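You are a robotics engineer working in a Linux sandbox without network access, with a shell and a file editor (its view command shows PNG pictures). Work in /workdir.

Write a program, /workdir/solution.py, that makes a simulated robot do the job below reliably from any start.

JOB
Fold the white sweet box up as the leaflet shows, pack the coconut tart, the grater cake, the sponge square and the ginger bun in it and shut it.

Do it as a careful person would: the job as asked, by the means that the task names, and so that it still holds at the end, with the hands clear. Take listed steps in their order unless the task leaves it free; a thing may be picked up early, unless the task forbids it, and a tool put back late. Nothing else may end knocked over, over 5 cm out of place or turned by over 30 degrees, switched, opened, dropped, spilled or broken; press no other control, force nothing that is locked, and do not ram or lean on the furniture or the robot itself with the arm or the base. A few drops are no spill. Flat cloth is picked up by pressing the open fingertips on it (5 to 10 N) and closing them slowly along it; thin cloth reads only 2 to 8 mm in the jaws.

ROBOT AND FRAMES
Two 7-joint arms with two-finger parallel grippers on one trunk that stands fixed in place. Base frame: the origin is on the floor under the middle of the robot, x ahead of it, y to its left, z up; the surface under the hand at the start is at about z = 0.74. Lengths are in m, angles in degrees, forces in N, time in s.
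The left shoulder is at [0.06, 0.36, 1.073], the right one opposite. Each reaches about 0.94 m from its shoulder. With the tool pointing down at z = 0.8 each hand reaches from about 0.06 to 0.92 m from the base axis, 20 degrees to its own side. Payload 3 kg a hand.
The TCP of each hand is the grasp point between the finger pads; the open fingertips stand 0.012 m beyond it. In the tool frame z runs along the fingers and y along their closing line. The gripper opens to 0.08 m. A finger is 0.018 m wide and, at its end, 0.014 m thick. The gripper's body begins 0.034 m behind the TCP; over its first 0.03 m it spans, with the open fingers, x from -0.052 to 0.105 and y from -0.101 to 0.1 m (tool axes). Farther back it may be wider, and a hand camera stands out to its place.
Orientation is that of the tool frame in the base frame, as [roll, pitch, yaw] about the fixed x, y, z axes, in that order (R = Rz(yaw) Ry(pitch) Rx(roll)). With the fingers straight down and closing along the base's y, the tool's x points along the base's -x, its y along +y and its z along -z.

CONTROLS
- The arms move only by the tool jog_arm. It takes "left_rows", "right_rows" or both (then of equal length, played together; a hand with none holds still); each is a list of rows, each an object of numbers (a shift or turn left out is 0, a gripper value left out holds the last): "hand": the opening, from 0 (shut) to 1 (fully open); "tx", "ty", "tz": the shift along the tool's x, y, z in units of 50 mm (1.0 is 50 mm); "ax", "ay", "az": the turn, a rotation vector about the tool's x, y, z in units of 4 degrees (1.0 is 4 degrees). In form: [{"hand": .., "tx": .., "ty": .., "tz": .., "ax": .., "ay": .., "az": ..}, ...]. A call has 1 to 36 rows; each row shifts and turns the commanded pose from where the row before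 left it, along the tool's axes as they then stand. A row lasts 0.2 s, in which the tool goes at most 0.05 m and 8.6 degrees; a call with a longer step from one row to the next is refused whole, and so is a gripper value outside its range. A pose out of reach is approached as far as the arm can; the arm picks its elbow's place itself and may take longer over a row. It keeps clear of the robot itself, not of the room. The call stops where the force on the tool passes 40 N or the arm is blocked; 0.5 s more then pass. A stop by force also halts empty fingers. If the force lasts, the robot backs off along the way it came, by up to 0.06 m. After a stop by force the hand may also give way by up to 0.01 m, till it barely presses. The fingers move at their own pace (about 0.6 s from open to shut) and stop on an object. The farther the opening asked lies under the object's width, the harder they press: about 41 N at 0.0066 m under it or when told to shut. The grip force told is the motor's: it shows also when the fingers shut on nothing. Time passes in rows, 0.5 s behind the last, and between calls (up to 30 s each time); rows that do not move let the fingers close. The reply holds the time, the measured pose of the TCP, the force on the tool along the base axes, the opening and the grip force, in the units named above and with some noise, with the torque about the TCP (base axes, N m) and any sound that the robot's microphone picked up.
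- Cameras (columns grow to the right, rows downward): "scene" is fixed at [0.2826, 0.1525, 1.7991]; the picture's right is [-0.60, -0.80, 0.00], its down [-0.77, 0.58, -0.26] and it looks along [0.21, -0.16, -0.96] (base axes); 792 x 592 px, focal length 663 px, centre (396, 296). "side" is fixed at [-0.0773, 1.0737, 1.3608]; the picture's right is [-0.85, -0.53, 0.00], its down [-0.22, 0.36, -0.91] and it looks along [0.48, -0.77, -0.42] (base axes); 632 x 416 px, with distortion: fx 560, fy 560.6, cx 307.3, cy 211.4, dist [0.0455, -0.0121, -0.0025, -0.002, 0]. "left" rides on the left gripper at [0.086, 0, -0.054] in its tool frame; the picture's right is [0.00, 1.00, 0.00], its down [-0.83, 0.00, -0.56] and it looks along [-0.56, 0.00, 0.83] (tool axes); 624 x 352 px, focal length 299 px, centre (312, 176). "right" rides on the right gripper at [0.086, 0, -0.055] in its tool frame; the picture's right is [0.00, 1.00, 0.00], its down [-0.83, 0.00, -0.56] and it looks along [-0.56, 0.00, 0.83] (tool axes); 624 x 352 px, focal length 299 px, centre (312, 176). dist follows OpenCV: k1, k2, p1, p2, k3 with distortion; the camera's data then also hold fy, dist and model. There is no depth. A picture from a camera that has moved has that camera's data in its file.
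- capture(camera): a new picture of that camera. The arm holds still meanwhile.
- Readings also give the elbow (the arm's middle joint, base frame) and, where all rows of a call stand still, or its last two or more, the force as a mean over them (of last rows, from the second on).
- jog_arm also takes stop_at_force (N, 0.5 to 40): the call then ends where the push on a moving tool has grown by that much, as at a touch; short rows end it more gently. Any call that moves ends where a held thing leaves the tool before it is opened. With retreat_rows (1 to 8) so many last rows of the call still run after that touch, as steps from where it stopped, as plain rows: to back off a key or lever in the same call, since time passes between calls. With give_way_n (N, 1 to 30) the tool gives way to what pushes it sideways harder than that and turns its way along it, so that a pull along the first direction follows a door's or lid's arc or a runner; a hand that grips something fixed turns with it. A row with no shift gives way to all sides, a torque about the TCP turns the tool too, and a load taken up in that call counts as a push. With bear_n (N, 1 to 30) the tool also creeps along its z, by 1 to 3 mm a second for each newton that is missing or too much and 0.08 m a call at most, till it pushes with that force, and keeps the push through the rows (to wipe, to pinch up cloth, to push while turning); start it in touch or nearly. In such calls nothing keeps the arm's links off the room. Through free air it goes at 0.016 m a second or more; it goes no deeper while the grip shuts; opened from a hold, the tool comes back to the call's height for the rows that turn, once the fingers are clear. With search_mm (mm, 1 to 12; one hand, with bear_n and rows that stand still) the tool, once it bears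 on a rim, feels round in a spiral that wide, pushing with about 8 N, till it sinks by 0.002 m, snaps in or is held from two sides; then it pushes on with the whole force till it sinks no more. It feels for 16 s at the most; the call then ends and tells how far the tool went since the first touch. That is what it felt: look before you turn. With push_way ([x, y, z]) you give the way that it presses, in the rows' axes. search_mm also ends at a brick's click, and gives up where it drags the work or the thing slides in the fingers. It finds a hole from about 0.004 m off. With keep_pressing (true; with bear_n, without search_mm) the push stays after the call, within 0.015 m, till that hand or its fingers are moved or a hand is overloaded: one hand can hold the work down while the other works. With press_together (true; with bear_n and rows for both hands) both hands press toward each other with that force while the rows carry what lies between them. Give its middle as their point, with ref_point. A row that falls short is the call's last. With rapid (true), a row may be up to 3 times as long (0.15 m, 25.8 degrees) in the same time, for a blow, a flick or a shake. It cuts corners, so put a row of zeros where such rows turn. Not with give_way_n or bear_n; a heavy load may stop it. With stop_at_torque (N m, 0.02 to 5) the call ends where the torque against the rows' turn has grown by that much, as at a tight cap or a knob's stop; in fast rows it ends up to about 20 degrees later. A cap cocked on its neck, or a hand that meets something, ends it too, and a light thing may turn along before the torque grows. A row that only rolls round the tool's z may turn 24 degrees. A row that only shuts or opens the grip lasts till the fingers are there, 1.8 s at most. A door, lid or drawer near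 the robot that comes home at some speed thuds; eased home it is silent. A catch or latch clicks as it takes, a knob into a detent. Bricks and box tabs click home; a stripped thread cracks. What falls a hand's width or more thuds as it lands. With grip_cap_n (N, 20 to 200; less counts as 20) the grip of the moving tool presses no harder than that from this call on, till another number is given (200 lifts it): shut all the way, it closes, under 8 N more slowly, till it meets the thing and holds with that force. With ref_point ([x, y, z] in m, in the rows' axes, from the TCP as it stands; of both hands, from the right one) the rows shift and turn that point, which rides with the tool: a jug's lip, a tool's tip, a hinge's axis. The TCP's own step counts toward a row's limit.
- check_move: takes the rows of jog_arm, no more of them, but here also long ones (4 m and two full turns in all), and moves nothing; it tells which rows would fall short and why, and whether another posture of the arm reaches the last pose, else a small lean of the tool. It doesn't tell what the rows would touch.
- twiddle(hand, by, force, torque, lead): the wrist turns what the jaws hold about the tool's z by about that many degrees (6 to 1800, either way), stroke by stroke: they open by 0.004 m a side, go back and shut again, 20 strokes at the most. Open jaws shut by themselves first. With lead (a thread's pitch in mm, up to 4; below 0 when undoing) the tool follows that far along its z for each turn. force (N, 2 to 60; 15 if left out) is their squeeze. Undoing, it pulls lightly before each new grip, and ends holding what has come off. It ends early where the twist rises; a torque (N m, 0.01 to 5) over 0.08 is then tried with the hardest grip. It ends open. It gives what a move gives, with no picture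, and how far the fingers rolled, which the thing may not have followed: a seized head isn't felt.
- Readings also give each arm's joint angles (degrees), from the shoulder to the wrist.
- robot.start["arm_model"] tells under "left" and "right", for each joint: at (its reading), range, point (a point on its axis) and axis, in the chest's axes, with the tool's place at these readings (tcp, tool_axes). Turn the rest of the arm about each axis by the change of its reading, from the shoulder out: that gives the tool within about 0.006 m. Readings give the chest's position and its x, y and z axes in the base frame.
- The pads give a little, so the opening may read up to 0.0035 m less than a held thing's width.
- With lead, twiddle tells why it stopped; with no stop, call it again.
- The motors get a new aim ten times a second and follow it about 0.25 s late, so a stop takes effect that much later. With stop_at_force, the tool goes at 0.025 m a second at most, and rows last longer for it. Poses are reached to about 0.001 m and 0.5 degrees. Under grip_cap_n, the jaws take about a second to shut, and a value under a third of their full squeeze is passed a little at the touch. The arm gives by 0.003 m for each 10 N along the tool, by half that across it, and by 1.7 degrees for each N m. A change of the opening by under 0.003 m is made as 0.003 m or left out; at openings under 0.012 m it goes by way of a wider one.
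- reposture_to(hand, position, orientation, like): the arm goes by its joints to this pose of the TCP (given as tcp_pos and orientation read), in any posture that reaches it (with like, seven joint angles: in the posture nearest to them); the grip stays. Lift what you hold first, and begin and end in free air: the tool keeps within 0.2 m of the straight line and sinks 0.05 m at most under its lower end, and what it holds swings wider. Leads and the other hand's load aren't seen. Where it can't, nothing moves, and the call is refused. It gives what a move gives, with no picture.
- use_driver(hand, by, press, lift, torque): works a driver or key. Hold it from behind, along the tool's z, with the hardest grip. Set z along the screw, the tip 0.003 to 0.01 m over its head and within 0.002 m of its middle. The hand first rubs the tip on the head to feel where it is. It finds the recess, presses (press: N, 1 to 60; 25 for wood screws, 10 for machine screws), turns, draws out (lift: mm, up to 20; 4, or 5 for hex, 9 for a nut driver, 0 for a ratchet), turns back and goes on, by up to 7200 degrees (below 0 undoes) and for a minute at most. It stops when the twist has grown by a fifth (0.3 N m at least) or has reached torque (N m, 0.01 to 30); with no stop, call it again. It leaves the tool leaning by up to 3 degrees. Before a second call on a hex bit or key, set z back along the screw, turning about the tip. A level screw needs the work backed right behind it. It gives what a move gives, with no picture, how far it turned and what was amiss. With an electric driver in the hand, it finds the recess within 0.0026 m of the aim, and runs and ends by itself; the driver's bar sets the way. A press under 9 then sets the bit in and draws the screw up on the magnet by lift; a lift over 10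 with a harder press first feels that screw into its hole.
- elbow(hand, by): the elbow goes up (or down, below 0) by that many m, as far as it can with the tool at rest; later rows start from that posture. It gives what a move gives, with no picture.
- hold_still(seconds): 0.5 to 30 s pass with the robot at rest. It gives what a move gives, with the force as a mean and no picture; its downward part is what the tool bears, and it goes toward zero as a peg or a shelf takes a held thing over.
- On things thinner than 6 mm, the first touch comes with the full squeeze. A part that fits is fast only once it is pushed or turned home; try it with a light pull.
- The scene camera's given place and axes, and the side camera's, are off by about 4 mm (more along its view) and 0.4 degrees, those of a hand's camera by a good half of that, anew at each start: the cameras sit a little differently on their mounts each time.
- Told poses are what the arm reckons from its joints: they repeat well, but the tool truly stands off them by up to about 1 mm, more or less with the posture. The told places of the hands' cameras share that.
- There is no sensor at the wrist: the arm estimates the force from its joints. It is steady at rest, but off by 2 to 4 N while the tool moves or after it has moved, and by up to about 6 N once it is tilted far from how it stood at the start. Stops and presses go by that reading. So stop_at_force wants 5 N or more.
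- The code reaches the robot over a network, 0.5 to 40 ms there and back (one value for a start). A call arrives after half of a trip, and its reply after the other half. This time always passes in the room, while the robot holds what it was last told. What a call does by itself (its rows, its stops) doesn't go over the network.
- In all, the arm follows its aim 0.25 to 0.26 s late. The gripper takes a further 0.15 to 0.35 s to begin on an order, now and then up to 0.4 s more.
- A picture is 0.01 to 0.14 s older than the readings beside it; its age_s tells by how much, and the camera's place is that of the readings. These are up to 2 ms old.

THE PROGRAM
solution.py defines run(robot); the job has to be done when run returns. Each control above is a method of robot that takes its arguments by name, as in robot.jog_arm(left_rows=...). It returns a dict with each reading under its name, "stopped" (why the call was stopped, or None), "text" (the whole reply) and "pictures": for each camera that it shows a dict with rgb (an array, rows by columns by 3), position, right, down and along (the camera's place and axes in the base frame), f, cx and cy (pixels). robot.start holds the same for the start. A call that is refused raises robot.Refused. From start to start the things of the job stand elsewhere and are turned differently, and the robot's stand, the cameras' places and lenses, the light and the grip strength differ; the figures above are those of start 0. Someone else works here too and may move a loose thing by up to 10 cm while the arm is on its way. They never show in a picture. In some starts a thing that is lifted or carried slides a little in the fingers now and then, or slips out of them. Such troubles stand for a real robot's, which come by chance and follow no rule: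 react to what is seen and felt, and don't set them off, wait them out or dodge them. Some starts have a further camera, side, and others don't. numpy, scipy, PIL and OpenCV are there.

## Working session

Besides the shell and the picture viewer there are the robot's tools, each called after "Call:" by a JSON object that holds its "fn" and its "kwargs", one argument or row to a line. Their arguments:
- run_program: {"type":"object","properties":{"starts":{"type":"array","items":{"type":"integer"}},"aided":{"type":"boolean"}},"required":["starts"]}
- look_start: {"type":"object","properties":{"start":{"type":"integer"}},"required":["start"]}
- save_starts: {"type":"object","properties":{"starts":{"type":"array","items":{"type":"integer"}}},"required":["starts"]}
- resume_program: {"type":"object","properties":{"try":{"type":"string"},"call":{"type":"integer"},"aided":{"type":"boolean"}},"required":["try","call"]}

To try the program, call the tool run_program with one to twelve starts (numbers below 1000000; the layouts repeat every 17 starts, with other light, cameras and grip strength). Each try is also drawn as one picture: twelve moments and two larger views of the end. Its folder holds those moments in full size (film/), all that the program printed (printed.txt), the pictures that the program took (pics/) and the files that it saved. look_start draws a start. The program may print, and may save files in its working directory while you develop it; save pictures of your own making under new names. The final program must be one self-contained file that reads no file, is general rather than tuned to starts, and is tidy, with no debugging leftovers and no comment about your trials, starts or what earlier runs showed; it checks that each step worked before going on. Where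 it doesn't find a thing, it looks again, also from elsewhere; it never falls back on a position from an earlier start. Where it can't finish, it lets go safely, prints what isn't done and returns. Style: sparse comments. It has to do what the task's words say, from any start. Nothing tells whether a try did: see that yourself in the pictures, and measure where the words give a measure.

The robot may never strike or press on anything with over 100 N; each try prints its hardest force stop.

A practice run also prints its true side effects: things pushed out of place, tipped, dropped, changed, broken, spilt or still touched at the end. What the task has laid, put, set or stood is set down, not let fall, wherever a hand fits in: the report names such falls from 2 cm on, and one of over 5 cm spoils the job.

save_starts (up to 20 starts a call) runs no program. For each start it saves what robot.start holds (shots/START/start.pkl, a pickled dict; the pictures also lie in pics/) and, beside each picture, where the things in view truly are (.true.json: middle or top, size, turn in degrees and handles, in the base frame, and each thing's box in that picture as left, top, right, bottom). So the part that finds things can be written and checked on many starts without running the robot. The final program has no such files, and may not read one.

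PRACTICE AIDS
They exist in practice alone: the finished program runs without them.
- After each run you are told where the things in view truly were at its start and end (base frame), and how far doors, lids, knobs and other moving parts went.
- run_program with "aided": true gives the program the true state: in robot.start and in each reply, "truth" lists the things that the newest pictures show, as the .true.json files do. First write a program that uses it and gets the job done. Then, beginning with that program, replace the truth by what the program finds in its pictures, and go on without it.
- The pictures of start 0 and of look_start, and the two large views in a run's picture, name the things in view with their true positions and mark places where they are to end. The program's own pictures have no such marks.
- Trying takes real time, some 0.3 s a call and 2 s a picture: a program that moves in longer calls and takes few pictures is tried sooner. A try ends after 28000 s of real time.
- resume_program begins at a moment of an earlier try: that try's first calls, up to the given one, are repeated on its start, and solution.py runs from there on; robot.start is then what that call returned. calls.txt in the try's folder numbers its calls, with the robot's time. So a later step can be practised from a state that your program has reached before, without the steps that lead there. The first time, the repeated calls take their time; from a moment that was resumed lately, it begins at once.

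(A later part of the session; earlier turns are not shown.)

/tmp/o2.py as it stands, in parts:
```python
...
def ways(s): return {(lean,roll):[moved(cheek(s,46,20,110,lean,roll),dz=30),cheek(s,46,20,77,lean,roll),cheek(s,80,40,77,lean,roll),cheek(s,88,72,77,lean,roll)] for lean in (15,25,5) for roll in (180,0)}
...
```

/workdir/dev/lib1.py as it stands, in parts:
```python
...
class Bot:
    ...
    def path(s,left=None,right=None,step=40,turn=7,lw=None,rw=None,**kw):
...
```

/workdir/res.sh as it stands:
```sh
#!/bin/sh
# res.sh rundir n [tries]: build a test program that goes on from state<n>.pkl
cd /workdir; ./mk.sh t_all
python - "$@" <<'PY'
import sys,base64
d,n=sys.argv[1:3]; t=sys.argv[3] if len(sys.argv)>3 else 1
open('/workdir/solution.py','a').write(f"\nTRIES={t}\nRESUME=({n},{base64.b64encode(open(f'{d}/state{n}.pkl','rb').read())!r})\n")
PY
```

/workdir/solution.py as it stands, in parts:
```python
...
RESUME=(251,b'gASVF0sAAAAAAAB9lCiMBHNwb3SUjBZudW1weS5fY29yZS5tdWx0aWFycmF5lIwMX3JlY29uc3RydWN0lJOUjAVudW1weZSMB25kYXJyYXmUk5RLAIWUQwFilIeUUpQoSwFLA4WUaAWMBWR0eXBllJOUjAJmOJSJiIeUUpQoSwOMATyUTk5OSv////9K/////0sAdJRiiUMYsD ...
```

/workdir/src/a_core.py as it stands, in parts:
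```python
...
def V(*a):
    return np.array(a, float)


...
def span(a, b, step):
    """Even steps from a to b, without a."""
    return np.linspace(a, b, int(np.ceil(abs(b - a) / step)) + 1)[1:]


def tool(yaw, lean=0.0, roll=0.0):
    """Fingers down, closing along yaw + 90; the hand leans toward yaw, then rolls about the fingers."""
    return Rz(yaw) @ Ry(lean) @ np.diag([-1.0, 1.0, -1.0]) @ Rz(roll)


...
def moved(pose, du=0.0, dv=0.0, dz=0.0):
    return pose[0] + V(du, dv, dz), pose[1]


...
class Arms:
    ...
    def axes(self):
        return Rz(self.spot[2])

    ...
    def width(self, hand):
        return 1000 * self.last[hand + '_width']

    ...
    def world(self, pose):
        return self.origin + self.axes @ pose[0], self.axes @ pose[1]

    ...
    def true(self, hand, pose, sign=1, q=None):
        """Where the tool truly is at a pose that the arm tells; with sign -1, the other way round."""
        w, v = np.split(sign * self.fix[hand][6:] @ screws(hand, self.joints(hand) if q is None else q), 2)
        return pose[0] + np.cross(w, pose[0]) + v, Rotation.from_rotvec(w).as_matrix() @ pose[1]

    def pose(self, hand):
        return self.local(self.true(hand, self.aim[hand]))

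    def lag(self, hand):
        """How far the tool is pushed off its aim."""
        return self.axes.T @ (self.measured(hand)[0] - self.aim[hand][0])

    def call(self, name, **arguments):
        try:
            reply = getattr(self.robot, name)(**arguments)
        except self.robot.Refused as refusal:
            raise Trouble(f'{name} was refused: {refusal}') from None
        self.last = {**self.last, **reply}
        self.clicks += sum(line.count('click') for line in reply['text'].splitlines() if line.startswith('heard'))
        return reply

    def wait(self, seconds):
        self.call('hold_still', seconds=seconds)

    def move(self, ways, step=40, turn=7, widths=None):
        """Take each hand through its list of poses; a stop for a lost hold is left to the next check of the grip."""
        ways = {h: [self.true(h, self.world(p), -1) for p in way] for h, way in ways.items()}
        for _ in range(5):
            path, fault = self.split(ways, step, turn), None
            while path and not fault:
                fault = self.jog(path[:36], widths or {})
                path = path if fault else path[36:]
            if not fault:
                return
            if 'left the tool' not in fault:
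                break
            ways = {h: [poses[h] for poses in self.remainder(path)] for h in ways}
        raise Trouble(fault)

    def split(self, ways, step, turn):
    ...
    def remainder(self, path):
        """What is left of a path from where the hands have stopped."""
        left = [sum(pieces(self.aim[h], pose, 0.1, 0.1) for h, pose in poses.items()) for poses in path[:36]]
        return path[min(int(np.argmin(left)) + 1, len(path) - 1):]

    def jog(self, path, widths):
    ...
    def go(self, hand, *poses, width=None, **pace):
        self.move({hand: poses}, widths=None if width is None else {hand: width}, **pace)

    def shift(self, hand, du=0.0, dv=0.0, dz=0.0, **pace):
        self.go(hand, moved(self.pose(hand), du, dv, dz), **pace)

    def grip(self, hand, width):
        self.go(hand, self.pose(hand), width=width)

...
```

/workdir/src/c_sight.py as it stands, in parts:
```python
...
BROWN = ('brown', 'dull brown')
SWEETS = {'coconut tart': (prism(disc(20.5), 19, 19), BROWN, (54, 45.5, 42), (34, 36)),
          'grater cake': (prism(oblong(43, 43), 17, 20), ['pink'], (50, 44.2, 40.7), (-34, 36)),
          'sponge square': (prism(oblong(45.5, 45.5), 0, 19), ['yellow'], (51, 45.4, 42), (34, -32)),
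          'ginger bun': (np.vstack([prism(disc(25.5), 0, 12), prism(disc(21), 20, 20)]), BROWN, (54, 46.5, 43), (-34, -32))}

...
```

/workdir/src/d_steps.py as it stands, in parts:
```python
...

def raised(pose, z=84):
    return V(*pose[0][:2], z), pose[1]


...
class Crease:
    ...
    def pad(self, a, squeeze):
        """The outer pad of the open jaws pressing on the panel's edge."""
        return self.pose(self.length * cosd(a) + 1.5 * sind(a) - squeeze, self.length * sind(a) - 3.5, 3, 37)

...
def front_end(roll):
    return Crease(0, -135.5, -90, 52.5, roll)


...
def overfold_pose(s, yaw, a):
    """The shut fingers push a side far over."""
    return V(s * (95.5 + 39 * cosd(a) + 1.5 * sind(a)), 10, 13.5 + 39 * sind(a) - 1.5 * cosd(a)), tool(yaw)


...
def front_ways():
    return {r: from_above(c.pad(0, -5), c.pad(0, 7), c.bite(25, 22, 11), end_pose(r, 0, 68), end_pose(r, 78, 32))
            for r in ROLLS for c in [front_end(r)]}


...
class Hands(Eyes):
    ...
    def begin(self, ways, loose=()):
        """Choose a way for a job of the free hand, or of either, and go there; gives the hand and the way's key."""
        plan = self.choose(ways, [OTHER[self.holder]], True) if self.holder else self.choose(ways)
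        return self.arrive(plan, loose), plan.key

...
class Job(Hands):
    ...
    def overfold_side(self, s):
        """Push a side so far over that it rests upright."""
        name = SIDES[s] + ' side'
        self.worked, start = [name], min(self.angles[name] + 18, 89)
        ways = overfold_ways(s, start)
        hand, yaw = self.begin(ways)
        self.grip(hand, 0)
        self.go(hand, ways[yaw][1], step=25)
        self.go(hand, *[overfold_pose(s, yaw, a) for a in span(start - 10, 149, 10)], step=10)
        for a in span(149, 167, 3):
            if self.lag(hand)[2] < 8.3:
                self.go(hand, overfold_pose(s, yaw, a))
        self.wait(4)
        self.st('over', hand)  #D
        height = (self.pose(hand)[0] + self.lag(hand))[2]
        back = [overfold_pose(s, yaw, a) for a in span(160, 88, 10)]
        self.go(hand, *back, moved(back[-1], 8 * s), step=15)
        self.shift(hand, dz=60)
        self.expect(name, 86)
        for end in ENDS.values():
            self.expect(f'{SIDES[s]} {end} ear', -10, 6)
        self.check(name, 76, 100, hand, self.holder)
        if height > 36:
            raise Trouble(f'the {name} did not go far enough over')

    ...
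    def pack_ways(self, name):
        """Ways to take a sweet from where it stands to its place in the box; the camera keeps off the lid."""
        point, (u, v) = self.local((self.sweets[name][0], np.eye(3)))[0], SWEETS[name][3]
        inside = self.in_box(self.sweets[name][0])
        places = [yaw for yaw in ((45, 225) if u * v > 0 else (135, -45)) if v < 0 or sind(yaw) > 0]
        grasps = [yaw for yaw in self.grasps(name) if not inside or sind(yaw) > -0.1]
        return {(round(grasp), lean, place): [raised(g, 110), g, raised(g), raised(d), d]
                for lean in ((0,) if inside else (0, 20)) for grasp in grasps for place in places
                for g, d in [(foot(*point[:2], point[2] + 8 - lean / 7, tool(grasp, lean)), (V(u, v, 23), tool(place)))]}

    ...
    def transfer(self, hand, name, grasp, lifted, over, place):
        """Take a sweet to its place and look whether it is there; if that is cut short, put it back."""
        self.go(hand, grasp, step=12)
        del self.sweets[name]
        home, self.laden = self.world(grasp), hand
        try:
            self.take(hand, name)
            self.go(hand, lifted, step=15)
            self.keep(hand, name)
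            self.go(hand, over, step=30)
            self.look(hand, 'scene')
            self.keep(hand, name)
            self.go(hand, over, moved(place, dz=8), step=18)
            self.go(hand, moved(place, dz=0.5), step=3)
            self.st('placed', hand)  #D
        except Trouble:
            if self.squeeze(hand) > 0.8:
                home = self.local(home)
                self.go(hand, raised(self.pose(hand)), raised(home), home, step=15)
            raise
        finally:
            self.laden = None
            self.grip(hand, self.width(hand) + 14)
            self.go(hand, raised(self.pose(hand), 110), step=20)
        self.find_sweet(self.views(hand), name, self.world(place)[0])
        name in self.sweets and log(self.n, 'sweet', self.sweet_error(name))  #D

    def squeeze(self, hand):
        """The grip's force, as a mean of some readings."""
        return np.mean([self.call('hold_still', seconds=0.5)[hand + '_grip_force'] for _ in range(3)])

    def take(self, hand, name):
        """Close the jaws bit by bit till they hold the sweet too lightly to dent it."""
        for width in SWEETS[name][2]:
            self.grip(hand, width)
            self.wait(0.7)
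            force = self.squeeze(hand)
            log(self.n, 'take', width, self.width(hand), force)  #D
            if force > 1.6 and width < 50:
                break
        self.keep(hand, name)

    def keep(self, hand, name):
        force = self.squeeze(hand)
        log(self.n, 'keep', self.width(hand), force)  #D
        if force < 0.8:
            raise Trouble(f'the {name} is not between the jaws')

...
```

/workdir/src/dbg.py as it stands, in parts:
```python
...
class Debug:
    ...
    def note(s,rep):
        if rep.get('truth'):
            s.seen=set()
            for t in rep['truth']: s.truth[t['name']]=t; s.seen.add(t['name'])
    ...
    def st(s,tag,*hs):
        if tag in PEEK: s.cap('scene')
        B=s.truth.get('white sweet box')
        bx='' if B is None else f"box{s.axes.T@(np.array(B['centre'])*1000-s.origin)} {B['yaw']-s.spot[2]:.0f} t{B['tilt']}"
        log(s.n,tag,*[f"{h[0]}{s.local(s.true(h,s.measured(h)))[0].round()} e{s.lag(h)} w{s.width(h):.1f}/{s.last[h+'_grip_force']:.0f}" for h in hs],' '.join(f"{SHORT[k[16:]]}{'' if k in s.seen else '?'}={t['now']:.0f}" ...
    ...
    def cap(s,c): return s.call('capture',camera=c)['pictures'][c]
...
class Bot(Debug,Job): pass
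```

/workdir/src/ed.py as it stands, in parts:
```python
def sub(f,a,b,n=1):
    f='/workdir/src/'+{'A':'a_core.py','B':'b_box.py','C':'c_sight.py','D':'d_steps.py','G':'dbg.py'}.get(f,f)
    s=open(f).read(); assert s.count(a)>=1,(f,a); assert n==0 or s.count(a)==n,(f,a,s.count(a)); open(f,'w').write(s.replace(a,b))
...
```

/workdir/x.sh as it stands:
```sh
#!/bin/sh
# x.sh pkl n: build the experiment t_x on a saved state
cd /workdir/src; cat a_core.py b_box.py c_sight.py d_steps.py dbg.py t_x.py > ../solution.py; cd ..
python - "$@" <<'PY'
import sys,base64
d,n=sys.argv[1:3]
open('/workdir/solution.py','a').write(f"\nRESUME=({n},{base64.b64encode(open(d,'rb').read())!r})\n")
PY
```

```bash
cd /workdir; cat src/dbg.py src/t_all.py src/t_x.py src/e_run.py src/ed.py src/sim.py src/off.py
```

```text
import pickle,time,copy
np.set_printoptions(suppress=True, precision=1, linewidth=200)
LOG=open('log.txt','w')
def log(*a): print(*a,file=LOG,flush=True)
SHORT={'right side':'RS','left side':'LS','right back ear':'RB','left back ear':'LB','right front ear':'RF','left front ear':'LF','front wall':'FW','wall top':'WT','inner wall':'IW','back wall':'BW','lid':'LID','lid flap':'FL','right lid wing':'RW','left lid wing':'LW'}
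MINE={'far side':'RS','near side':'LS','far back ear':'RB','near back ear':'LB','far front ear':'RF','near front ear':'LF','front':'FW','top':'WT','inner':'IW','back':'BW','lid':'LID','flap':'FL','far wing':'RW','near wing':'LW'}
KEEP=('spot','angles','doubt','fix','trust','things','top','sweets','table','done','packed','holder','clicks','grasp','worked')
CHEAT=False; PEEK=()
class Debug:
    truth={}; seen=set(); n=0; pics=0
    def note(s,rep):
        if rep.get('truth'):
            s.seen=set()
            for t in rep['truth']: s.truth[t['name']]=t; s.seen.add(t['name'])
    def call(s,name,**kw):
        try: rep=super().call(name,**kw)
        except Trouble as t: s.n+=1; log(s.n,'REFUSED',t); raise
        s.n+=1; s.note(rep)
        extra=[l for l in rep['text'].split('\n') if l.strip() and not l.startswith(('t:','left_','right_','chest','stopped','left joints','right joints','picture','stops so far'))]
        if name=='capture': extra=[]; s.rep=rep; s.pics+=1
        if extra or rep['stopped']: log(s.n,name,'TEXT',extra,'STOP',rep['stopped'])
        if name=='reposture_to':
            d=np.abs(s.joints(kw['hand'])-kw['like']).max()
            if d>8: log(s.n,'repost',kw['hand'],s.joints(kw['hand']),V(*kw['like']))
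        return rep
    def state(s): return copy.deepcopy({k:getattr(s,k) for k in KEEP if hasattr(s,k)})
    def view(s,camera):
        v=super().view(camera); v.n=s.n
        pic=dict(s.rep['pictures'][camera]); pic['rgb']=cv2.imencode('.png',pic['rgb'])[1]
        pickle.dump(({k:x for k,x in s.last.items() if k not in ('pictures','text','truth')},camera,pic),open(f'v{s.n}.pkl','wb'))
        return v
    def true_angles(s): return {m:s.truth[k]['now'] for m,c in MINE.items() for k in ['white sweet box '+{v:k for k,v in SHORT.items()}[c]] if k in s.seen}
    def true_frame(s):
        B=s.truth['white sweet box']; x,y=np.array(B['centre'][:2])*1000; yaw=B['yaw']; ys=[]
        for a,b_,off in (('left side','right side',0),('front wall','back wall',-90)):
            a,b_='white sweet box '+a,'white sweet box '+b_
            if a in s.seen and b_ in s.seen:
                d=np.array(s.truth[b_]['pivot'])-s.truth[a]['pivot']; ys.append(np.degrees(np.arctan2(d[1],d[0]))+off)
        return V(x,y,np.mean([yaw]+[q for q in ys if abs(q-yaw)<1]))
    def fit(s,views,*a,**k):
        s.used=views; s.share=super().fit(views,*a,**k); return s.share
    def errs(s,loose=()):
        T=s.true_angles()
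        e='' if 'white sweet box' not in s.seen else s.spot-s.true_frame()
        return f"sh{s.share:.2f} {s.spot.round()} err{e} "+' '.join(f"{MINE[c]}={a:.0f}"+(f"({T[c]:.0f})" if c in T else '')+(f"~{s.spread[c]:.1f}" if c in loose else '') for c,a in s.angles.items() if c in loose or abs(a-T.get(c,a))>4)
    def look(s,*hands,loose=(),views=None):
        st=s.state(); t=time.process_time(); views=views or s.views(*hands)
        pickle.dump((st,[v.n for v in views],loose,s.true_angles(),s.true_frame() if 'white sweet box' in s.seen else None),open(f'look{s.n}.pkl','wb'))
        try: d=super().look(*hands,loose=loose,views=views)
        except Trouble:
            log(s.n,'LOOK FAILED',s.errs(loose)); d=0
            if not CHEAT: raise
        log(s.n,'look',''.join(v.camera[0] for v in views),'d%.0f'%d,s.errs(loose),'%.1fs'%(time.process_time()-t))
        if CHEAT:
            for k,a in s.true_angles().items():
                if abs(a-s.angles[k])>9: log('  CHEAT',k); s.angles[k]=a
            if 'white sweet box' in s.seen and np.abs((s.spot-s.true_frame())*(1,1,2)).max()>4: log('  CHEAT spot'); s.spot=s.true_frame(); d=0
        return d
    def st(s,tag,*hs):
        if tag in PEEK: s.cap('scene')
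        B=s.truth.get('white sweet box')
        bx='' if B is None else f"box{s.axes.T@(np.array(B['centre'])*1000-s.origin)} {B['yaw']-s.spot[2]:.0f} t{B['tilt']}"
        log(s.n,tag,*[f"{h[0]}{s.local(s.true(h,s.measured(h)))[0].round()} e{s.lag(h)} w{s.width(h):.1f}/{s.last[h+'_grip_force']:.0f}" for h in hs],' '.join(f"{SHORT[k[16:]]}{'' if k in s.seen else '?'}={t['now']:.0f}" for k,t in s.truth.items() if 'now' in t and abs(t['now'])>1.4),bx)
    def hold_down(s,*a,**k):
        if not s.holder: super().hold_down(*a,**k)
    def cap(s,c): return s.call('capture',camera=c)['pictures'][c]
    def start(s,plan,busy=False):
        log(s.n,'plan',plan.hand[0],plan.key,'room %.0f'%plan.room)
        return super().start(plan,busy)
    def sweet_error(s,name):
        p,y=s.sweets[name]; T=s.truth.get(name)
        return (name,s.local((p,np.eye(3)))[0])+((p[:2]-1000*V(*T['centre'][:2]),round((y-T['yaw']+45)%90-45),T['centre'][2],T.get('tilt')) if name in s.seen else ())
    def once(s,step,*args):
        pickle.dump((s.state(),s.aim,{k:x for k,x in s.last.items() if k not in ('pictures','text','truth')}),open(f'state{s.n}.pkl','wb')); super().once(step,*args)
    def make_room(s,*a):
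        if s.holder: return
        t=time.process_time(); super().make_room(*a); log(s.n,'make_room',a[1],'%.1fs'%(time.process_time()-t))
class Bot(Debug,Job): pass
TRIES=1
RESUME=None
def run(robot):
    b=Bot(robot); b.note(robot.start)
    if RESUME:
        import base64
        n,blob=RESUME; st,aim,*_=pickle.loads(base64.b64decode(blob)); b.n=n
        for k,v in st.items(): setattr(b,k,v)
        if b.holder:
            h=b.holder; p,R=b.aim[h]; b.aim[h]=aim[h]
        prep(b)
    if TRIES==1: b.withdraw=lambda: None
    b.work()
    log('END t=%.0f pics %d'%(b.last['t'],b.pics))
def prep(b): pass
import base64
PROFILE=(5,8,7,5)
def run(robot):
    b=Bot(robot); b.note(robot.start)
    n,blob=RESUME; st,aim,*_=pickle.loads(base64.b64decode(blob)); b.n=n
    for k,v in st.items(): setattr(b,k,v)
    b.aim[b.holder]=aim[b.holder]
    hand,roll=b.begin(front_ways()); c=front_end(roll)
    b.grip(hand,74); b.go(hand,moved(c.pad(0,-5),dz=6)); b.go(hand,c.pad(0,-5),c.pad(0,PROFILE[0]),step=3); b.st('squeeze',hand)
    A=[*span(0,14,1.5),*span(14,60,4)]
    for i in range(0,len(A),2):
        b.go(hand,*[c.pad(a,np.interp(a,(4,12,25,45),PROFILE)) for a in A[i:i+2]],step=5); b.st('a%d'%A[i:i+2][-1],hand)


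def run(robot):
    Job(robot).work()
def sub(f,a,b,n=1):
    f='/workdir/src/'+{'A':'a_core.py','B':'b_box.py','C':'c_sight.py','D':'d_steps.py','G':'dbg.py'}.get(f,f)
    s=open(f).read(); assert s.count(a)>=1,(f,a); assert n==0 or s.count(a)==n,(f,a,s.count(a)); open(f,'w').write(s.replace(a,b))
def cut(f,a,b,new):
    f='/workdir/src/'+{'A':'a_core.py','B':'b_box.py','C':'c_sight.py','D':'d_steps.py','G':'dbg.py'}.get(f,f)
    s=open(f).read(); assert s.count(a)==1,(f,a,s.count(a)); i=s.index(a); j=s.index(b,i+1); open(f,'w').write(s[:i]+new+s[j:])
# offline walk through the planning of all steps
import sys; sys.path.insert(0,'/workdir/src')
import off
from off import *
off.log=lambda *a: print('   ',*a[1:])
W=pickle.load(open('/workdir/world.pkl' if os.path.exists('/workdir/world.pkl') else '/workdir/src/world.pkl','rb'))
class Sim(Job):
    n=0
    def st(s,*a): pass
    def arrive(s,plan,loose=()): return plan.hand
    def seize(s,*a,**k): pass
    def move(s,*a,**k): pass
    def let_go(s,*a,**k): pass
    def look(s,*a,**k): s.note_box(); return 0
def walk(i):
    b=bot(0,Sim); w=W[i]; b.top,b.things,b.sweets,b.spot=w['top'],dict(w['things']),w['sweets'],V(*w['spot']); b.note_box()
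    b.last=dict(b.last); b.last['left_joint angles']=b.last['right_joint angles']=PARK
    out=[]; t=time.process_time()
    def R(st): out.append(f'{st}:{b.room(b.spot,[st]):.0f}')
    def E(**k):
        for n,a in k.items(): b.expect(n.replace('_',' '),a)
    print(i,b.spot.round(),'clear %.0f'%b.clearance(b.spot))
    try:
        if b.room(b.spot,['far flip','stroke'])<8: b.nudge()
        R('stroke'); R('far flip'); E(far_side=61)
        b.make_room(TRAY_SPOT,'tilt','near flip','back','front','lid'); R('tilt'); E(near_side=20)
        b.make_room(TRAY_SPOT,'near flip','back','front','lid'); R('near flip'); E(near_side=61)
        b.make_room(TRAY_SPOT,'back','front','lid'); R('back'); E(far_side=84,near_side=84,far_back_ear=88,near_back_ear=88)
        b.make_room(TRAY_SPOT,'front','lid'); R('front'); E(front=90,top=80,inner=100,far_front_ear=90,near_front_ear=90)
        b.make_room(LID_SPOT,'lid','bend'); R('lid'); E(flap=100,far_wing=69,near_wing=69,back=35,lid=2)
        b.make_room(SHUT_SPOT,'bend','shut'); R('bend'); E(back=45,lid=20)
        b.make_room(SHUT_SPOT,'shut'); R('shut')
        for n in b.sweets: p=b.choose(b.pack_ways(n),near=('board',*SWEETS)); out.append(f'{p.hand[0]}{p.room:.0f}/{p.key[1]}')
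        p=b.choose(press_ways()); out.append(f'press {p.room:.0f}')
    except Trouble as e: out.append('TROUBLE '+str(e))
    print('   ',*out,'%.0fs'%(time.process_time()-t),flush=True)
for i in map(int,sys.argv[1:]): walk(i)
import sys,pickle,time,json,os; sys.path.insert(0,'/workdir/dev')
os.environ['OPENBLAS_NUM_THREADS']='1'
from starts import truth
for f in ('a_core','b_box','c_sight','d_steps'):
    if os.path.exists(f'/workdir/src/{f}.py'): exec(compile(open(f'/workdir/src/{f}.py').read(),f'/workdir/src/{f}.py','exec'))
np.set_printoptions(suppress=True, precision=1, linewidth=200)
BOX=[(533,143,5),(382,224,-16),(517,191,50),(500,208,-7),(650,253,14),(615,233,-31),(603,341,6),(593,156,24),(594,172,26),(636,156,10),(635,219,5),(574,115,11),(570,195,19),(597,219,11),(564,172,41),(601,178,-2),(609,234,-19)]
log=lambda *a: None
def bot(i,cls=None):
    class R:
        start=pickle.load(open(f'/workdir/shots/{i}/start.pkl','rb'))
        Refused=KeyError
        def capture(camera): return R.start
    return (cls or Eyes)(R)
def draw(b,view,rgb,k=2,reach=3):
    im=rgb[...,::-1].copy(); im[~view.clear]//=2; im=cv2.resize(im,None,fx=k,fy=k,interpolation=cv2.INTER_CUBIC)
    T=b.rim(np.r_[b.spot,list(b.angles.values())][None]); pts=np.einsum('nij,nkj->nki',T[0,RIM_PANEL],RIM)
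    for P in b.solids(b.angles):
        n=len(P)//2; cv2.polylines(im,[np.int32((view.project(P[n:])[0]+.5)*k*8)],True,(255,200,0),1,cv2.LINE_AA,3)
    i,p,nr,sc,_=view.outline(pts,b.solids(b.angles))
    if len(i):
      m=view.edges(p,nr,np.clip(reach*sc,2,22))
      for q,n,d,s in zip(p,nr,m,sc):
        col=(255,0,255) if np.isnan(d) else (0,255,0) if abs(d/s)<2.5*np.hypot(.7,.5/s) else (0,255,255)
        cv2.circle(im,tuple(map(int,(q+.5+n*np.nan_to_num(d))*k)),2,col,-1)
    return im
import glob
def load_view(b,d,n):
    last,camera,pic=pickle.load(open(f'{d}/v{n}.pkl','rb')); pic=dict(pic); pic['rgb']=cv2.imdecode(pic['rgb'],1)
    class R:
        Refused=KeyError
        def capture(camera): return {**last,'text':'','pictures':{camera:pic}}
    b.robot=R; v=b.view(camera); v.rgb=pic['rgb']; v.n=n; return v
def nums(d,pre='v'): return sorted(int(os.path.basename(f)[len(pre):-4]) for f in glob.glob(f'{d}/{pre}[0-9]*.pkl'))
def restore(st):
    b=bot(0,Job)
    for k,v in st.items(): setattr(b,k,v)
    b.fix={c:np.r_[f,np.zeros(13-len(f))] for c,f in b.fix.items()}
    return b
def show(b,views,k=1,cols=2,reach=3,out='/tmp/m.png'):
    ims=[draw(b,v,v.rgb,k,reach) for v in views]; H=max(a.shape[0] for a in ims); W=max(a.shape[1] for a in ims)
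    ims=[cv2.copyMakeBorder(a,0,H-a.shape[0],0,W-a.shape[1],0) for a in ims]
    while len(ims)%cols: ims.append(ims[0]*0)
    cv2.imwrite(out,np.vstack([np.hstack(ims[i:i+cols]) for i in range(0,len(ims),cols)]))
def at_state(d,n):
    st,aim,*last=pickle.load(open(f'{d}/state{n}.pkl','rb')); b=restore(st)
    if last: b.last=last[0]
    else: load_view(b,d,max(k for k in nums(d) if k<=n))
    b.aim=aim; return b
```

```bash
cd /workdir; for d in runs/104_start9 runs/104_start11 runs/104_start2 runs/104_start5; do echo "## $d"; grep -E "== pack|take|keep|placed|TROUBLE|left the tool" $d/log.txt | sed -E 's/ (RS|LS|RB|LB|RF|LF|FW|WT|IW|BW|LID|FL|RW|LW)\??=[0-9-]+//g' | awk '/== pack/{p=1} p' | cut -c1-110; done; grep -h " over " runs/104_*/log.txt | cut -c1-130
```

```text
## runs/104_start9
438 == pack coconut tart t=622
449 take 54 54.300000000000004 0.10000000000000002
454 take 45.5 46.4 1.9666666666666668
457 keep 46.4 2.3666666666666667
461 keep 46.4 2.233333333333333
467 keep 46.199999999999996 2.0333333333333337
469 placed r[33. 36. 24.] e[-0.5  0.1  0.2] w46.4/2 box[-0.6  0.3  1. ] -0 t0
472 == pack grater cake t=662
483 take 50 50.4 0.06666666666666667
488 take 44.2 45.5 2.866666666666667
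491 keep 45.8 3.5666666666666664
495 keep 45.8 4.3
501 keep 45.3 3.466666666666667
503 placed r[-34.  36.  25.] e[ 0.2 -0.4  1.1] w44.4/1 box[0.8 0.1 1. ] 0 t0
506 == pack sponge square t=700
517 take 51 50.6 0.06666666666666667
522 take 45.4 46.199999999999996 1.6666666666666667
525 keep 46.9 3.033333333333333
529 keep 46.9 2.8000000000000003
535 keep 46.9 3.3666666666666667
537 placed r[ 35. -32.  24.] e[ 0.6 -0.1  0.9] w46.4/2 box[ 0.  -0.2  1. ] 0 t0
540 == pack ginger bun t=738
551 take 54 54.6 0.03333333333333333
556 take 46.5 47.300000000000004 1.5
561 take 43 44.0 4.0
564 keep 44.0 3.6999999999999997
568 keep 43.8 2.966666666666667
569 jog_arm TEXT [] STOP stopped in row 15 (right hand): the held thing left the tool; the commanded pose is n
575 keep 42.2 0.10000000000000002
580 TROUBLE the ginger bun is not between the jaws
593 == pack ginger bun t=801
## runs/104_start11
436 == pack coconut tart t=622
447 take 54 54.300000000000004 0.03333333333333333
452 take 45.5 45.8 2.2333333333333334
455 keep 45.8 2.066666666666667
459 keep 45.8 1.5999999999999999
465 keep 45.8 2.1
467 placed r[33. 36. 23.] e[-0.5  0.3 -0.1] w45.8/2 box[-1.1 -1.2  1. ] -0 t0
470 == pack grater cake t=663
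481 take 50 49.8 0.06666666666666667
486 take 44.2 43.8 0.10000000000000002
491 take 40.7 39.6 2.733333333333333
494 keep 39.6 3.266666666666667
498 keep 39.4 2.6666666666666665
504 keep 39.300000000000004 2.966666666666667
506 placed r[-33.  36.  26.] e[1.  0.  2.1] w39.5/3 box[ 0.2 -1.1  1. ] -0 t0
509 == pack sponge square t=708
520 take 51 51.4 0.10000000000000002
525 take 45.4 45.400000000000006 0.06666666666666667
530 take 42 40.9 1.4000000000000001
533 keep 41.0 1.7333333333333334
537 keep 40.9 1.3999999999999997
543 keep 41.0 1.8333333333333337
545 placed r[ 34. -32.  23.] e[-0.4  0.1 -0. ] w40.9/1 box[ 0.6 -1.1  1. ] 0 t0
548 == pack ginger bun t=755
559 take 54 53.900000000000006 0.03333333333333333
560 jog_arm TEXT [] STOP stopped in row 1 (right hand): the held thing left the tool; the commanded pose is no
565 take 46.5 46.4 0.7666666666666666
566 jog_arm TEXT [] STOP stopped in row 1 (right hand): the held thing left the tool; the commanded pose is no
571 take 43 43.2 1.1666666666666667
574 keep 43.2 1.5999999999999999
578 keep 43.2 1.3333333333333333
584 keep 43.2 1.3666666666666665
586 placed r[-34. -32.  25.] e[-0.1  0.3  1.4] w43.3/2 box[-0.6 -1.5  1. ] -0 t0
## runs/104_start2
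443 == pack coconut tart t=632
454 take 54 54.4 0.13333333333333333
459 take 45.5 46.1 2.433333333333333
462 keep 46.1 2.6666666666666665
466 keep 46.1 2.2666666666666666
472 keep 46.1 2.4
474 placed r[34. 36. 24.] e[ 0.2 -0.2  0.2] w46.1/2 box[-1.3 -1.1  1. ] -0 t0
477 == pack grater cake t=673
488 take 50 50.0 0.06666666666666667
493 take 44.2 45.199999999999996 3.8333333333333335
496 keep 45.199999999999996 3.8666666666666667
500 keep 45.400000000000006 4.0
506 keep 44.8 2.8333333333333335
508 placed r[-34.  36.  24.] e[0.4 0.1 0.4] w44.8/3 box[-1.2  0.   1. ] -0 t0
511 == pack sponge square t=712
522 take 51 50.8 0.03333333333333333
523 jog_arm TEXT [] STOP stopped in row 1 (right hand): the held thing left the tool; the commanded pose is no
528 take 45.4 46.4 4.0
531 keep 46.300000000000004 4.066666666666666
535 keep 46.300000000000004 3.466666666666667
541 keep 46.1 2.8000000000000003
543 placed r[ 34. -32.  25.] e[ 0.4 -0.   1.1] w45.7/2 box[-0.3 -0.1  1. ] 0 t0
546 == pack ginger bun t=753
558 take 54 53.8 0.10000000000000002
559 jog_arm TEXT [] STOP stopped in row 1 (right hand): the held thing left the tool; the commanded pose is no
564 take 46.5 46.4 1.0999999999999999
565 jog_arm TEXT [] STOP stopped in row 1 (right hand): the held thing left the tool; the commanded pose is no
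570 take 43 43.0 1.2333333333333334
573 keep 43.0 1.3333333333333333
577 keep 43.0 1.2666666666666668
583 keep 43.0 1.1333333333333335
585 placed r[-34. -32.  24.] e[ 0.1 -0.   0. ] w43.0/1 box[-1.1 -0.6  1. ] 0 t0
## runs/104_start5
480 == pack coconut tart t=715
491 take 54 54.300000000000004 0.06666666666666667
496 take 45.5 46.0 2.766666666666667
499 keep 46.0 2.4333333333333336
503 keep 46.0 2.433333333333333
509 keep 46.0 2.4
511 placed r[33. 36. 23.] e[-0.5 -0.  -0.1] w46.0/3 box[ 0.1 -2.3  1. ] -0 t0
514 == pack grater cake t=755
525 take 50 49.8 0.13333333333333333
530 take 44.2 43.7 0.06666666666666667
535 take 40.7 41.4 3.8333333333333335
538 keep 41.4 4.233333333333333
542 keep 41.4 4.2
548 keep 41.0 4.0
550 placed r[-35.  35.  23.] e[-0.9 -0.6 -0.2] w41.0/2 box[ 0.8 -1.3  1. ] -0 t0
553 == pack sponge square t=799
564 take 51 50.9 0.13333333333333333
569 take 45.4 45.6 2.7000000000000006
572 keep 45.6 2.8333333333333335
573 jog_arm TEXT [] STOP stopped in row 4 (right hand): the held thing left the tool; the commanded pose is no
577 keep 46.0 3.0666666666666664
583 keep 46.0 3.733333333333333
585 jog_arm TEXT [] STOP stopped in row 3 (right hand): the held thing left the tool; the commanded pose is no
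586 placed r[ 34. -32.  24.] e[-0.3 -0.1  0.8] w45.6/2 box[ 0.7 -0.9  1. ] 0 t0
589 == pack ginger bun t=836
600 take 54 53.6 0.06666666666666667
605 take 46.5 47.1 2.1
608 keep 47.1 1.6666666666666667
612 keep 47.1 1.8666666666666665
618 keep 47.1 1.7333333333333334
620 placed r[-34. -32.  24.] e[-0.3 -0.3  0.1] w47.1/2 box[-0.3 -1.   1. ] -0 t0
181 over l[60. 10. 34.] e[ 1.2 -0.2  6.7] w0.0/24 RB=-28 RS=148 RF=-28 LS=61 box[-0.6  1.5  1. ] 0 t0
203 over l[-58.  10.  28.] e[0.3 0.1 3.9] w0.0/23 RB=-11 RS=86 RF=-11 LB=-70 LS=160 LF=-70 box[1.1 0.3 1. ] 0 t0
153 over l[62. 10. 35.] e[2.7 0.2 7. ] w0.0/29 LS=61 RS=148 RB=-28 RF=-28 box[0.2 1.1 1. ] -0 t0
170 over l[-56.  10.  29.] e[ 1.5 -0.1  5.4] w0.0/30 LS=157 LF=-59 LB=-59 RS=87 RB=-11 RF=-11 box[2.3 1.  1. ] -0 t0
162 over l[61. 11. 35.] e[2.3 0.7 7. ] w0.0/24 RS=148 RF=-28 RB=-28 LS=61 box[-0.1  1.2  1. ] -0 t0
179 over l[-56.  10.  29.] e[1.8 0.4 4.8] w0.0/24 RS=87 RF=-11 RB?=-11 LF=-62 LS=158 LB=-62 box[2.1 1.5 1. ] -0 t0
167 over l[61. 10. 35.] e[ 1.8 -0.3  7.1] w0.0/32 RS=147 RB=-26 LS=61 RF=-26 box[-0.4  1.9  1. ] 0 t0
184 over l[-57.  10.  29.] e[1.3 0.5 5.3] w0.0/32 RS=86 RB=-10 LS=158 LB=-61 RF=-10 LF=-61 box[2.1 2.7 1. ] 0 t0
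146 over l[61. 10. 35.] e[ 1.8 -0.   7. ] w0.0/28 LS=68 RS=148 RB=-28 RF=-27 box[-0.8  0.8  1. ] -0 t0
163 over l[-57.  11.  29.] e[1.  0.9 5. ] w0.0/29 LS=158 LB=-62 LF=-61 RS=86 RB?=-11 RF=-10 box[1.9 0.2 1. ] -0 t0
151 over l[61. 10. 35.] e[ 2.  -0.3  7.2] w0.0/16 RB=-27 RS=148 LS=60 RF=-27 box[-0.7  2.1  1. ] -0 t0
168 over l[-57.  10.  29.] e[1.3 0.3 5.7] w0.0/16 RB=-10 RS=86 LB=-59 LS=157 RF=-10 LF=-59 box[2.3 1.9 1. ] -0 t0
```

```bash
cd /workdir; ls runs/104_start9 | grep -v -E "^(v|look|state)[0-9]" ; tail -5 runs/104_start9/printed.txt | cut -c1-400; sed -n '/^540 ==/,/^640/p' runs/104_start9/log.txt | sed -E 's/ (RS|LS|RB|LB|RF|LF|FW|WT|IW|BW|LID|FL|RW|LW)\??=[0-9-]+//g' | cut -c1-200; sed -n '565,572p' runs/104_start9/calls.txt | cut -c1-200
```

```text
calls.txt
film
film.png
log.txt
pics
printed.txt
solution.py
pack: the ginger bun is not between the jaws
Done.
540 == pack ginger bun t=738
540 plan r (-20, 0, 45) room 59
  find ginger bun [ 586.5 -347.5  -58.8] 1.0 0.97 0.02
543 sweet ('ginger bun', array([-132.2, -449.4,   12. ]), array([1.5, 0.5]), -19, 0.762, 0)
  find ginger bun [ 585.5 -347.5  -70. ] 1.0 0.95 0.02
545 sweet ('ginger bun', array([-133.1, -449. ,   12. ]), array([0.5, 0.5]), -19, 0.762, 0)
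551 take 54 54.6 0.03333333333333333
556 take 46.5 47.300000000000004 1.5
561 take 43 44.0 4.0
564 keep 44.0 3.6999999999999997
568 keep 43.8 2.966666666666667
569 jog_arm TEXT [] STOP stopped in row 15 (right hand): the held thing left the tool; the commanded pose is now the measured one
572 look rs d1 sh0.98 [561. 121.  20.] err[ 0.1  0.5 -0. ](84)(95) 0.4s
575 keep 42.2 0.10000000000000002
580 TROUBLE the ginger bun is not between the jaws
580 halt l[109. 361. 178.] e[-0.4 -0.8 -0. ] w0.0/15 r[-36. -32. 111.] e[-0.4 -0.3  0.8] w56.1/0 box[-0.3 -0.4  1. ] -0 t0
587 plan l (-40, 0) room 88
589 plan r (50, 0) room 221
591 repost right [ -8.4   2.   12.  118.5  -1.   57.4 -31. ] [  7.6   1.7  -4.4 118.8  -0.1  56.9 -31.7]
593 look slr d0 sh0.99 [561. 120.  20.] err[-0.   0.2 -0.1](84)(95)(61) 0.2s
593 == pack ginger bun t=801
  find ginger bun [580.5 173.  -56.2] 2.0 0.6 0.0
  find ginger bun [531.   76.  -57.5] 1.92 0.89 0.01
596 == fold_lid_in t=801
596 make_room shut 0.1s
598 plan l (20, 0) room 115
602 look slr d0 sh0.99 [561. 120.  20.] err[-0.  -0.  -0.1](84)(44)~1.2(20)~1.4(61) 0.8s
602 plan r 22 room 79
607 plan l 22 room 79
611 look slr d0 sh0.99 [561. 120.  20.] err[-0.5 -0.  -0.1](61) 0.5s
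614 squeezed l[ 93. 171. 167.] e[ 0.3  0.7 -0.1] w0.0/15 r[-93. 170. 167.] e[ 0.  -1.   0.1] w0.0/17 box[-0.5  0.2  1. ] 0 t0
615 path l[ 93.  99. 180.] e[ 0.2  0.5 -0.3] w0.0/15 r[-93.  97. 180.] e[-0.  -1.4 -0.9] w0.0/18 box[ 0.1 -1.1  1. ] 0 t0
616 path l[ 94.  44. 169.] e[0.6 0.3 0.4] w0.0/15 r[-93.  43. 168.] e[ 0.  -1.2 -0.2] w0.0/18 box[-0.2 -2.   1. ] 0 t0
617 path l[ 93.   8. 146.] e[ 0.5 -0.1  0.8] w0.0/14 r[-93.   7. 145.] e[ 0.1 -0.8  0.2] w0.0/17 box[-0.2 -2.   1. ] 0 t0
618 path l[ 94. -15. 116.] e[0.8 0.5 0.4] w0.0/16 r[-93. -17. 115.] e[ 0.1 -1.5 -0.2] w0.0/17 box[-0.8 -0.7  1. ] 1 t0
619 path l[ 94. -28.  82.] e[1.  0.1 0.5] w0.0/15 r[-92. -29.  81.] e[ 0.6 -0.6 -0.2] w0.0/17 box[-0.2 -2.   1. ] 1 t0
620 path l[ 94. -30.  68.] e[1.4 0.7 0.4] w0.0/15 r[-92. -31.  67.] e[ 0.6 -0.4 -0.7] w0.0/17 box[-0.2 -2.   1. ] 1 t0
621 set l[ 94. -31.  68.] e[0.8 0.3 0.5] w0.0/16 r[-92. -31.  67.] e[ 0.5 -0.3 -0.5] w0.0/18 box[-0.2 -2.   1. ] 1 t0
626 look slr d3 sh0.99 [561. 117.  21.] err[-0.2 -0.5 -0.2](84)(95)~0.6(73)~1.1 1.1s
626 == shut_lid t=851
626 plan r 0 room 58
631 look rs d0 sh0.98 [561. 118.  21.] err[-0.2 -0.2 -0.1](84)(95) 0.4s
635 pressed r[  0. -49.  60.] e[ 0.5 -0.1 -0.2] w0.0/17 box[-0.1 -0.8  1. ] 0 t0
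636 plan r (20, -25) room 126
639 look rs d1 sh0.99 [562. 117.  21.] err[0.5 0.5 0. ](84)(95)(92)~0.5(100)(90) 0.7s
643 repost right [ 20.    0.3 -16.8 132.3  -0.4  32.2 -16.8] [  3.8   0.3  -0.6 132.3  -0.6  32.5 -16.8]
END t=882 pics 146
565 766.2 s jog_arm
566 767.2 s hold_still
567 768.2 s hold_still
568 769.2 s hold_still
569 772.7 s jog_arm
570 773.4 s jog_arm
571 773.4 s capture
572 773.5 s capture
```

```bash
cd /workdir; PYTHONPATH=src python - <<'E'
from ed import *
sub('D',"""            if self.lag(hand)[2] < 8.3:
                self.go(hand, overfold_pose(s, yaw, a))
        self.wait(4)
        self.st('over', hand)  #D
        height = (self.pose(hand)[0] + self.lag(hand))[2]
""","""            if self.lag(hand)[2] < 8.3 and self.height(hand) > 34.8:
                self.go(hand, overfold_pose(s, yaw, a))
        self.wait(4)
        self.st('over', hand)  #D
        height = self.height(hand)
""")
sub('D',"if height > 36:","if height > 36.5:")
sub('D',"span(start - 10, 149, 10)], step=10)\n        for a in span(149, 167, 3):","span(start - 10, 146, 10)], step=10)\n        for a in span(146, 167, 2.5):")
sub('A',"""    def call(self, name, **arguments):""","""    def height(self, hand):
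        return (self.pose(hand)[0] + self.lag(hand))[2]

    def call(self, name, **arguments):""")
sub('A',"""                fault = self.jog(path[:36], widths or {})
""","""                fault = self.jog(path[:36], widths)
""")
sub('A',"""        ways = {h: [self.true(h, self.world(p), -1) for p in way] for h, way in ways.items()}
""","""        ways, widths = {h: [self.true(h, self.world(p), -1) for p in way] for h, way in ways.items()}, widths or {}
""")
sub('A',"""for poses in self.remainder(path)] for h in ways}
""","""for poses in self.remainder(path)] for h in ways}
            widths = {h: width for h, width in widths.items() if not width or abs(self.width(h) - width) > 3}
""")
sub('C',"(54, 45.5, 42)","(54, 47, 43.8)")
sub('C',"(54, 46.5, 43)","(54, 47.5, 44.3)")
sub('D',"if force > 1.6 and width < 50:","if force > 0.6 and width < 50:")
sub('D',"if force < 0.8:","if force < 0.4:")
sub('D',"if self.squeeze(hand) > 0.8:","if self.squeeze(hand) > 0.4:")
sub('D',"point[2] + 8 - lean / 7, tool(grasp, lean)), (V(u, v, 23), tool(place)))","point[2] + 5 - lean / 10, tool(grasp, lean)), (V(u, v, 20), tool(place)))")
sub('D',"def raised(pose, z=84):","def raised(pose, z=80):")
E
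grep -n "ways, widths" src/a_core.py; ./res.sh runs/104_start9 540 3
```

```text
264:        ways, widths = {h: [self.true(h, self.world(p), -1) for p in way] for h, way in ways.items()}, widths or {}
```

Call:
{"fn": "resume_program", "kwargs": {
  "try": "104_start9",
  "call": 540,
  "aided": true
}}

```text
start 9: the program ran to its end; ended at 856 s after 81 calls; force stops 0; side effects: none; picture: runs/107_start9/film.png
truly, at the start (base frame, m): white sweet box middle [0.636, 0.156, 0.741], turned 10.0 degrees; coconut tart middle [0.817, -0.267, 0.762], turned 109.0 degrees; white sweet box inside top [0.636, 0.158, 0.743], turned 10.0 degrees; grater cake middle [0.74, -0.294, 0.762], turned 113.0 degrees; sponge square middle [0.662, -0.321, 0.762], turned 104.0 degrees; ginger bun middle [0.585, -0.348, 0.762], turned 109.0 degrees; white sweet box back wall middle [0.617, 0.266, 0.741], turned to -0.0 degrees (shut 90.0, open 0.0); white sweet box right back ear middle [0.721, 0.284, 0.741], turned to 0.0 degrees (shut 90.0, open 0.0); white sweet box right side middle [0.741, 0.175, 0.741], turned to 0.0 degrees (shut 90.0, open 0.0); white sweet box left back ear middle [0.512, 0.247, 0.741], turned to 0.0 degrees (shut 90.0, open 0.0); white sweet box left side middle [0.532, 0.138, 0.741], turned to 0.0 degrees (shut 90.0, open 0.0); white sweet box lid middle [0.598, 0.37, 0.741], turned to 0.0 degrees (shut 90.0, open 0.0); white sweet box right lid wing middle [0.692, 0.39, 0.741], turned to 0.0 degrees (shut 90.0, open 0.0); white sweet box front wall middle [0.656, 0.047, 0.741], turned to -0.0 degrees (shut 90.0, open 0.0); white sweet box right front ear middle [0.76, 0.064, 0.741], turned to -0.0 degrees (shut 90.0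, open 0.0); white sweet box left lid wing middle [0.503, 0.357, 0.741], turned to 0.0 degrees (shut 90.0, open 0.0)
truly, at the end (base frame, m): white sweet box middle [0.56, 0.117, 0.741], turned 21.0 degrees; coconut tart middle [0.58, 0.164, 0.753], turned 170.0 degrees; white sweet box inside top [0.56, 0.119, 0.743], turned 21.0 degrees; grater cake middle [0.516, 0.138, 0.753], turned -115.0 degrees; sponge square middle [0.605, 0.098, 0.753], turned -115.0 degrees; ginger bun middle [0.54, 0.073, 0.753], turned 172.0 degrees
truly, parts that move: white sweet box back wall turns from 90 (shut) to 0 (open) degrees: -0 at the start, -1.2 to 90.5 on the way, 90.5 at the end; white sweet box right back ear turns from 90 (shut) to 0 (open) degrees: 0 at the start, -27.1 to 154.1 on the way, 89.1 at the end; white sweet box right side turns from 90 (shut) to 0 (open) degrees: 0 at the start, 0 to 147.7 on the way, 89.3 at the end; white sweet box left back ear turns from 90 (shut) to 0 (open) degrees: 0 at the start, -59.1 to 153.4 on the way, 90 at the end; white sweet box left side turns from 90 (shut) to 0 (open) degrees: 0 at the start, -0.1 to 156.9 on the way, 89.3 at the end; white sweet box lid turns from 90 (shut) to 0 (open) degrees: 0 at the start, -3.2 to 91.1 on the way, 91.1 at the end; white sweet box right lid wing turns from 90 (shut) to 0 (open) degrees: 0 at the start, 0 to 120.6 on the way, 87.8 at the end; white sweet box front wall turns from 90 (shut) to 0 (open) degrees: -0 at the start, -0.5 to 90.5 on the way, 89.4 at the end
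Done.
```

```bash
cd /workdir; cat > src/t_x.py <<'E'
import base64
def run(robot):
    b=Bot(robot); b.note(robot.start)
    n,blob=RESUME; st,aim,*_=pickle.loads(base64.b64decode(blob)); b.n=n
    for k,v in st.items(): setattr(b,k,v)
    b.aim[b.holder]=aim[b.holder]
    hand,roll=b.begin(front_ways()); c=front_end(roll)
    b.grip(hand,74); b.go(hand,moved(c.pad(0,-5),dz=6)); b.go(hand,c.pad(0,-5),step=3); b.st('free',hand); b.go(hand,c.pad(0,5),step=3); b.st('squeeze',hand)
    b.go(hand,*[c.pad(a,np.interp(a,(4,12),(5,8))) for a in span(0,14,1.5)],step=5); b.st('a14',hand)
    sq=8; A=span(14,60,4)
    for i in range(0,len(A),2):
        sq+=np.clip(2.2-b.lag(hand)@c.axes[:,0],-2,1.5)
        b.go(hand,*[c.pad(a,sq) for a in A[i:i+2]],step=5); b.st('a%d %.1f'%(A[i:i+2][-1],sq),hand)
    b.wait(1.5); b.st('stroke',hand)
    b.go(hand, c.pad(60, 1), c.pad(60 * 0.7, -1), c.pad(60 * 0.4, -7), step=6); b.shift(hand,dz=50); b.cap('scene'); b.st('rest',hand)
E
./x.sh runs/104_start6/state251.pkl 251
```

```text
(no output)
```

Call:
{"fn": "resume_program", "kwargs": {
  "try": "104_start6",
  "call": 251,
  "aided": true
}}

```text
start 6: the program ran to its end; ended at 388 s after 18 calls; force stops 0; side effects: sweet box back is still touched; picture: runs/108_start6/film.png
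truly, at the start (base frame, m): white sweet box middle [0.603, 0.341, 0.741], turned 6.0 degrees; coconut tart middle [0.766, 0.051, 0.762], turned 108.0 degrees; white sweet box inside top [0.603, 0.343, 0.743], turned 6.0 degrees; grater cake middle [0.688, 0.025, 0.762], turned 112.0 degrees; sponge square middle [0.61, 0.0, 0.762], turned 103.0 degrees; ginger bun middle [0.532, -0.026, 0.762], turned 108.0 degrees; white sweet box left side middle [0.498, 0.33, 0.741], turned to 0.0 degrees (shut 90.0, open 0.0); white sweet box left back ear middle [0.487, 0.441, 0.741], turned to 0.0 degrees (shut 90.0, open 0.0); white sweet box left front ear middle [0.509, 0.218, 0.741], turned to -0.0 degrees (shut 90.0, open 0.0); cooling board middle [0.649, 0.013, 0.746], turned 108.0 degrees; white sweet box back wall middle [0.592, 0.452, 0.741], turned to -0.0 degrees (shut 90.0, open 0.0); white sweet box front wall middle [0.615, 0.231, 0.741], turned to -0.0 degrees (shut 90.0, open 0.0); white sweet box wall top middle [0.618, 0.203, 0.741], turned to -0.0 degrees (shut 90.0, open 0.0); white sweet box inner wall middle [0.62, 0.175, 0.741], turned to 0.0 degrees (shut 90.0, open 0.0); white sweet box left lid wing middle [0.485, 0.551, 0.741], turned to 0.0 degrees (shut 90.0, open 0.0); white sweet box right side middle [0.709, 0.352, 0.741], turned to 0.0 degrees (shut 90.0, open 0.0)
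truly, at the end (base frame, m): white sweet box middle [0.563, 0.274, 0.742], turned -20.0 degrees; coconut tart middle [0.766, 0.051, 0.762], turned 108.0 degrees; white sweet box inside top [0.563, 0.275, 0.743], turned -20.0 degrees; grater cake middle [0.688, 0.025, 0.762], turned 112.0 degrees; sponge square middle [0.61, 0.0, 0.762], turned 103.0 degrees; ginger bun middle [0.532, -0.026, 0.762], turned 108.0 degrees; white sweet box back wall middle [0.6, 0.378, 0.741], turned to -0.1 degrees (shut 90.0, open 0.0); white sweet box inner wall middle [0.506, 0.119, 0.752], turned to 0.2 degrees (shut 90.0, open 0.0); white sweet box right back ear middle [0.644, 0.334, 0.768], turned to 88.9 degrees (shut 90.0, open 0.0); white sweet box left back ear middle [0.539, 0.372, 0.768], turned to 88.3 degrees (shut 90.0, open 0.0); white sweet box wall top middle [0.515, 0.143, 0.743], turned to 17.3 degrees (shut 90.0, open 0.0); white sweet box lid middle [0.636, 0.478, 0.742], turned to 0.4 degrees (shut 90.0, open 0.0); white sweet box front wall middle [0.525, 0.169, 0.742], turned to 0.8 degrees (shut 90.0, open 0.0); white sweet box left front ear middle [0.475, 0.201, 0.768], turned to 60.0 degrees (shut 90.0, open 0.0); white sweet box right front ear middle [0.584, 0.162, 0.768], turned to 60.3 degrees (shut 90.0, open 0.0); white sweet box right lid wing middle [0.728, 0.449, 0.742], turned to 0.4 degrees (shut 90.0, open 0.0)
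truly, parts that move: white sweet box left side turns from 90 (shut) to 0 (open) degrees: 0 at the start, 0 to 0 on the way, 0 at the end; white sweet box left back ear turns from 90 (shut) to 0 (open) degrees: 0 at the start, 0 to 88.3 on the way, 88.3 at the end; white sweet box left front ear turns from 90 (shut) to 0 (open) degrees: -0 at the start, -0 to 60.1 on the way, 60 at the end; white sweet box back wall turns from 90 (shut) to 0 (open) degrees: -0 at the start, -0.2 to -0 on the way, -0.1 at the end; white sweet box front wall turns from 90 (shut) to 0 (open) degrees: -0 at the start, -0 to 5.1 on the way, 0.8 at the end; white sweet box wall top turns from 90 (shut) to 0 (open) degrees: -0 at the start, -0 to 39.1 on the way, 17.3 at the end; white sweet box inner wall turns from 90 (shut) to 0 (open) degrees: 0 at the start, 0 to 15 on the way, 0.2 at the end; white sweet box left lid wing turns from 90 (shut) to 0 (open) degrees: 0 at the start, 0 to 0 on the way, 0 at the end
```

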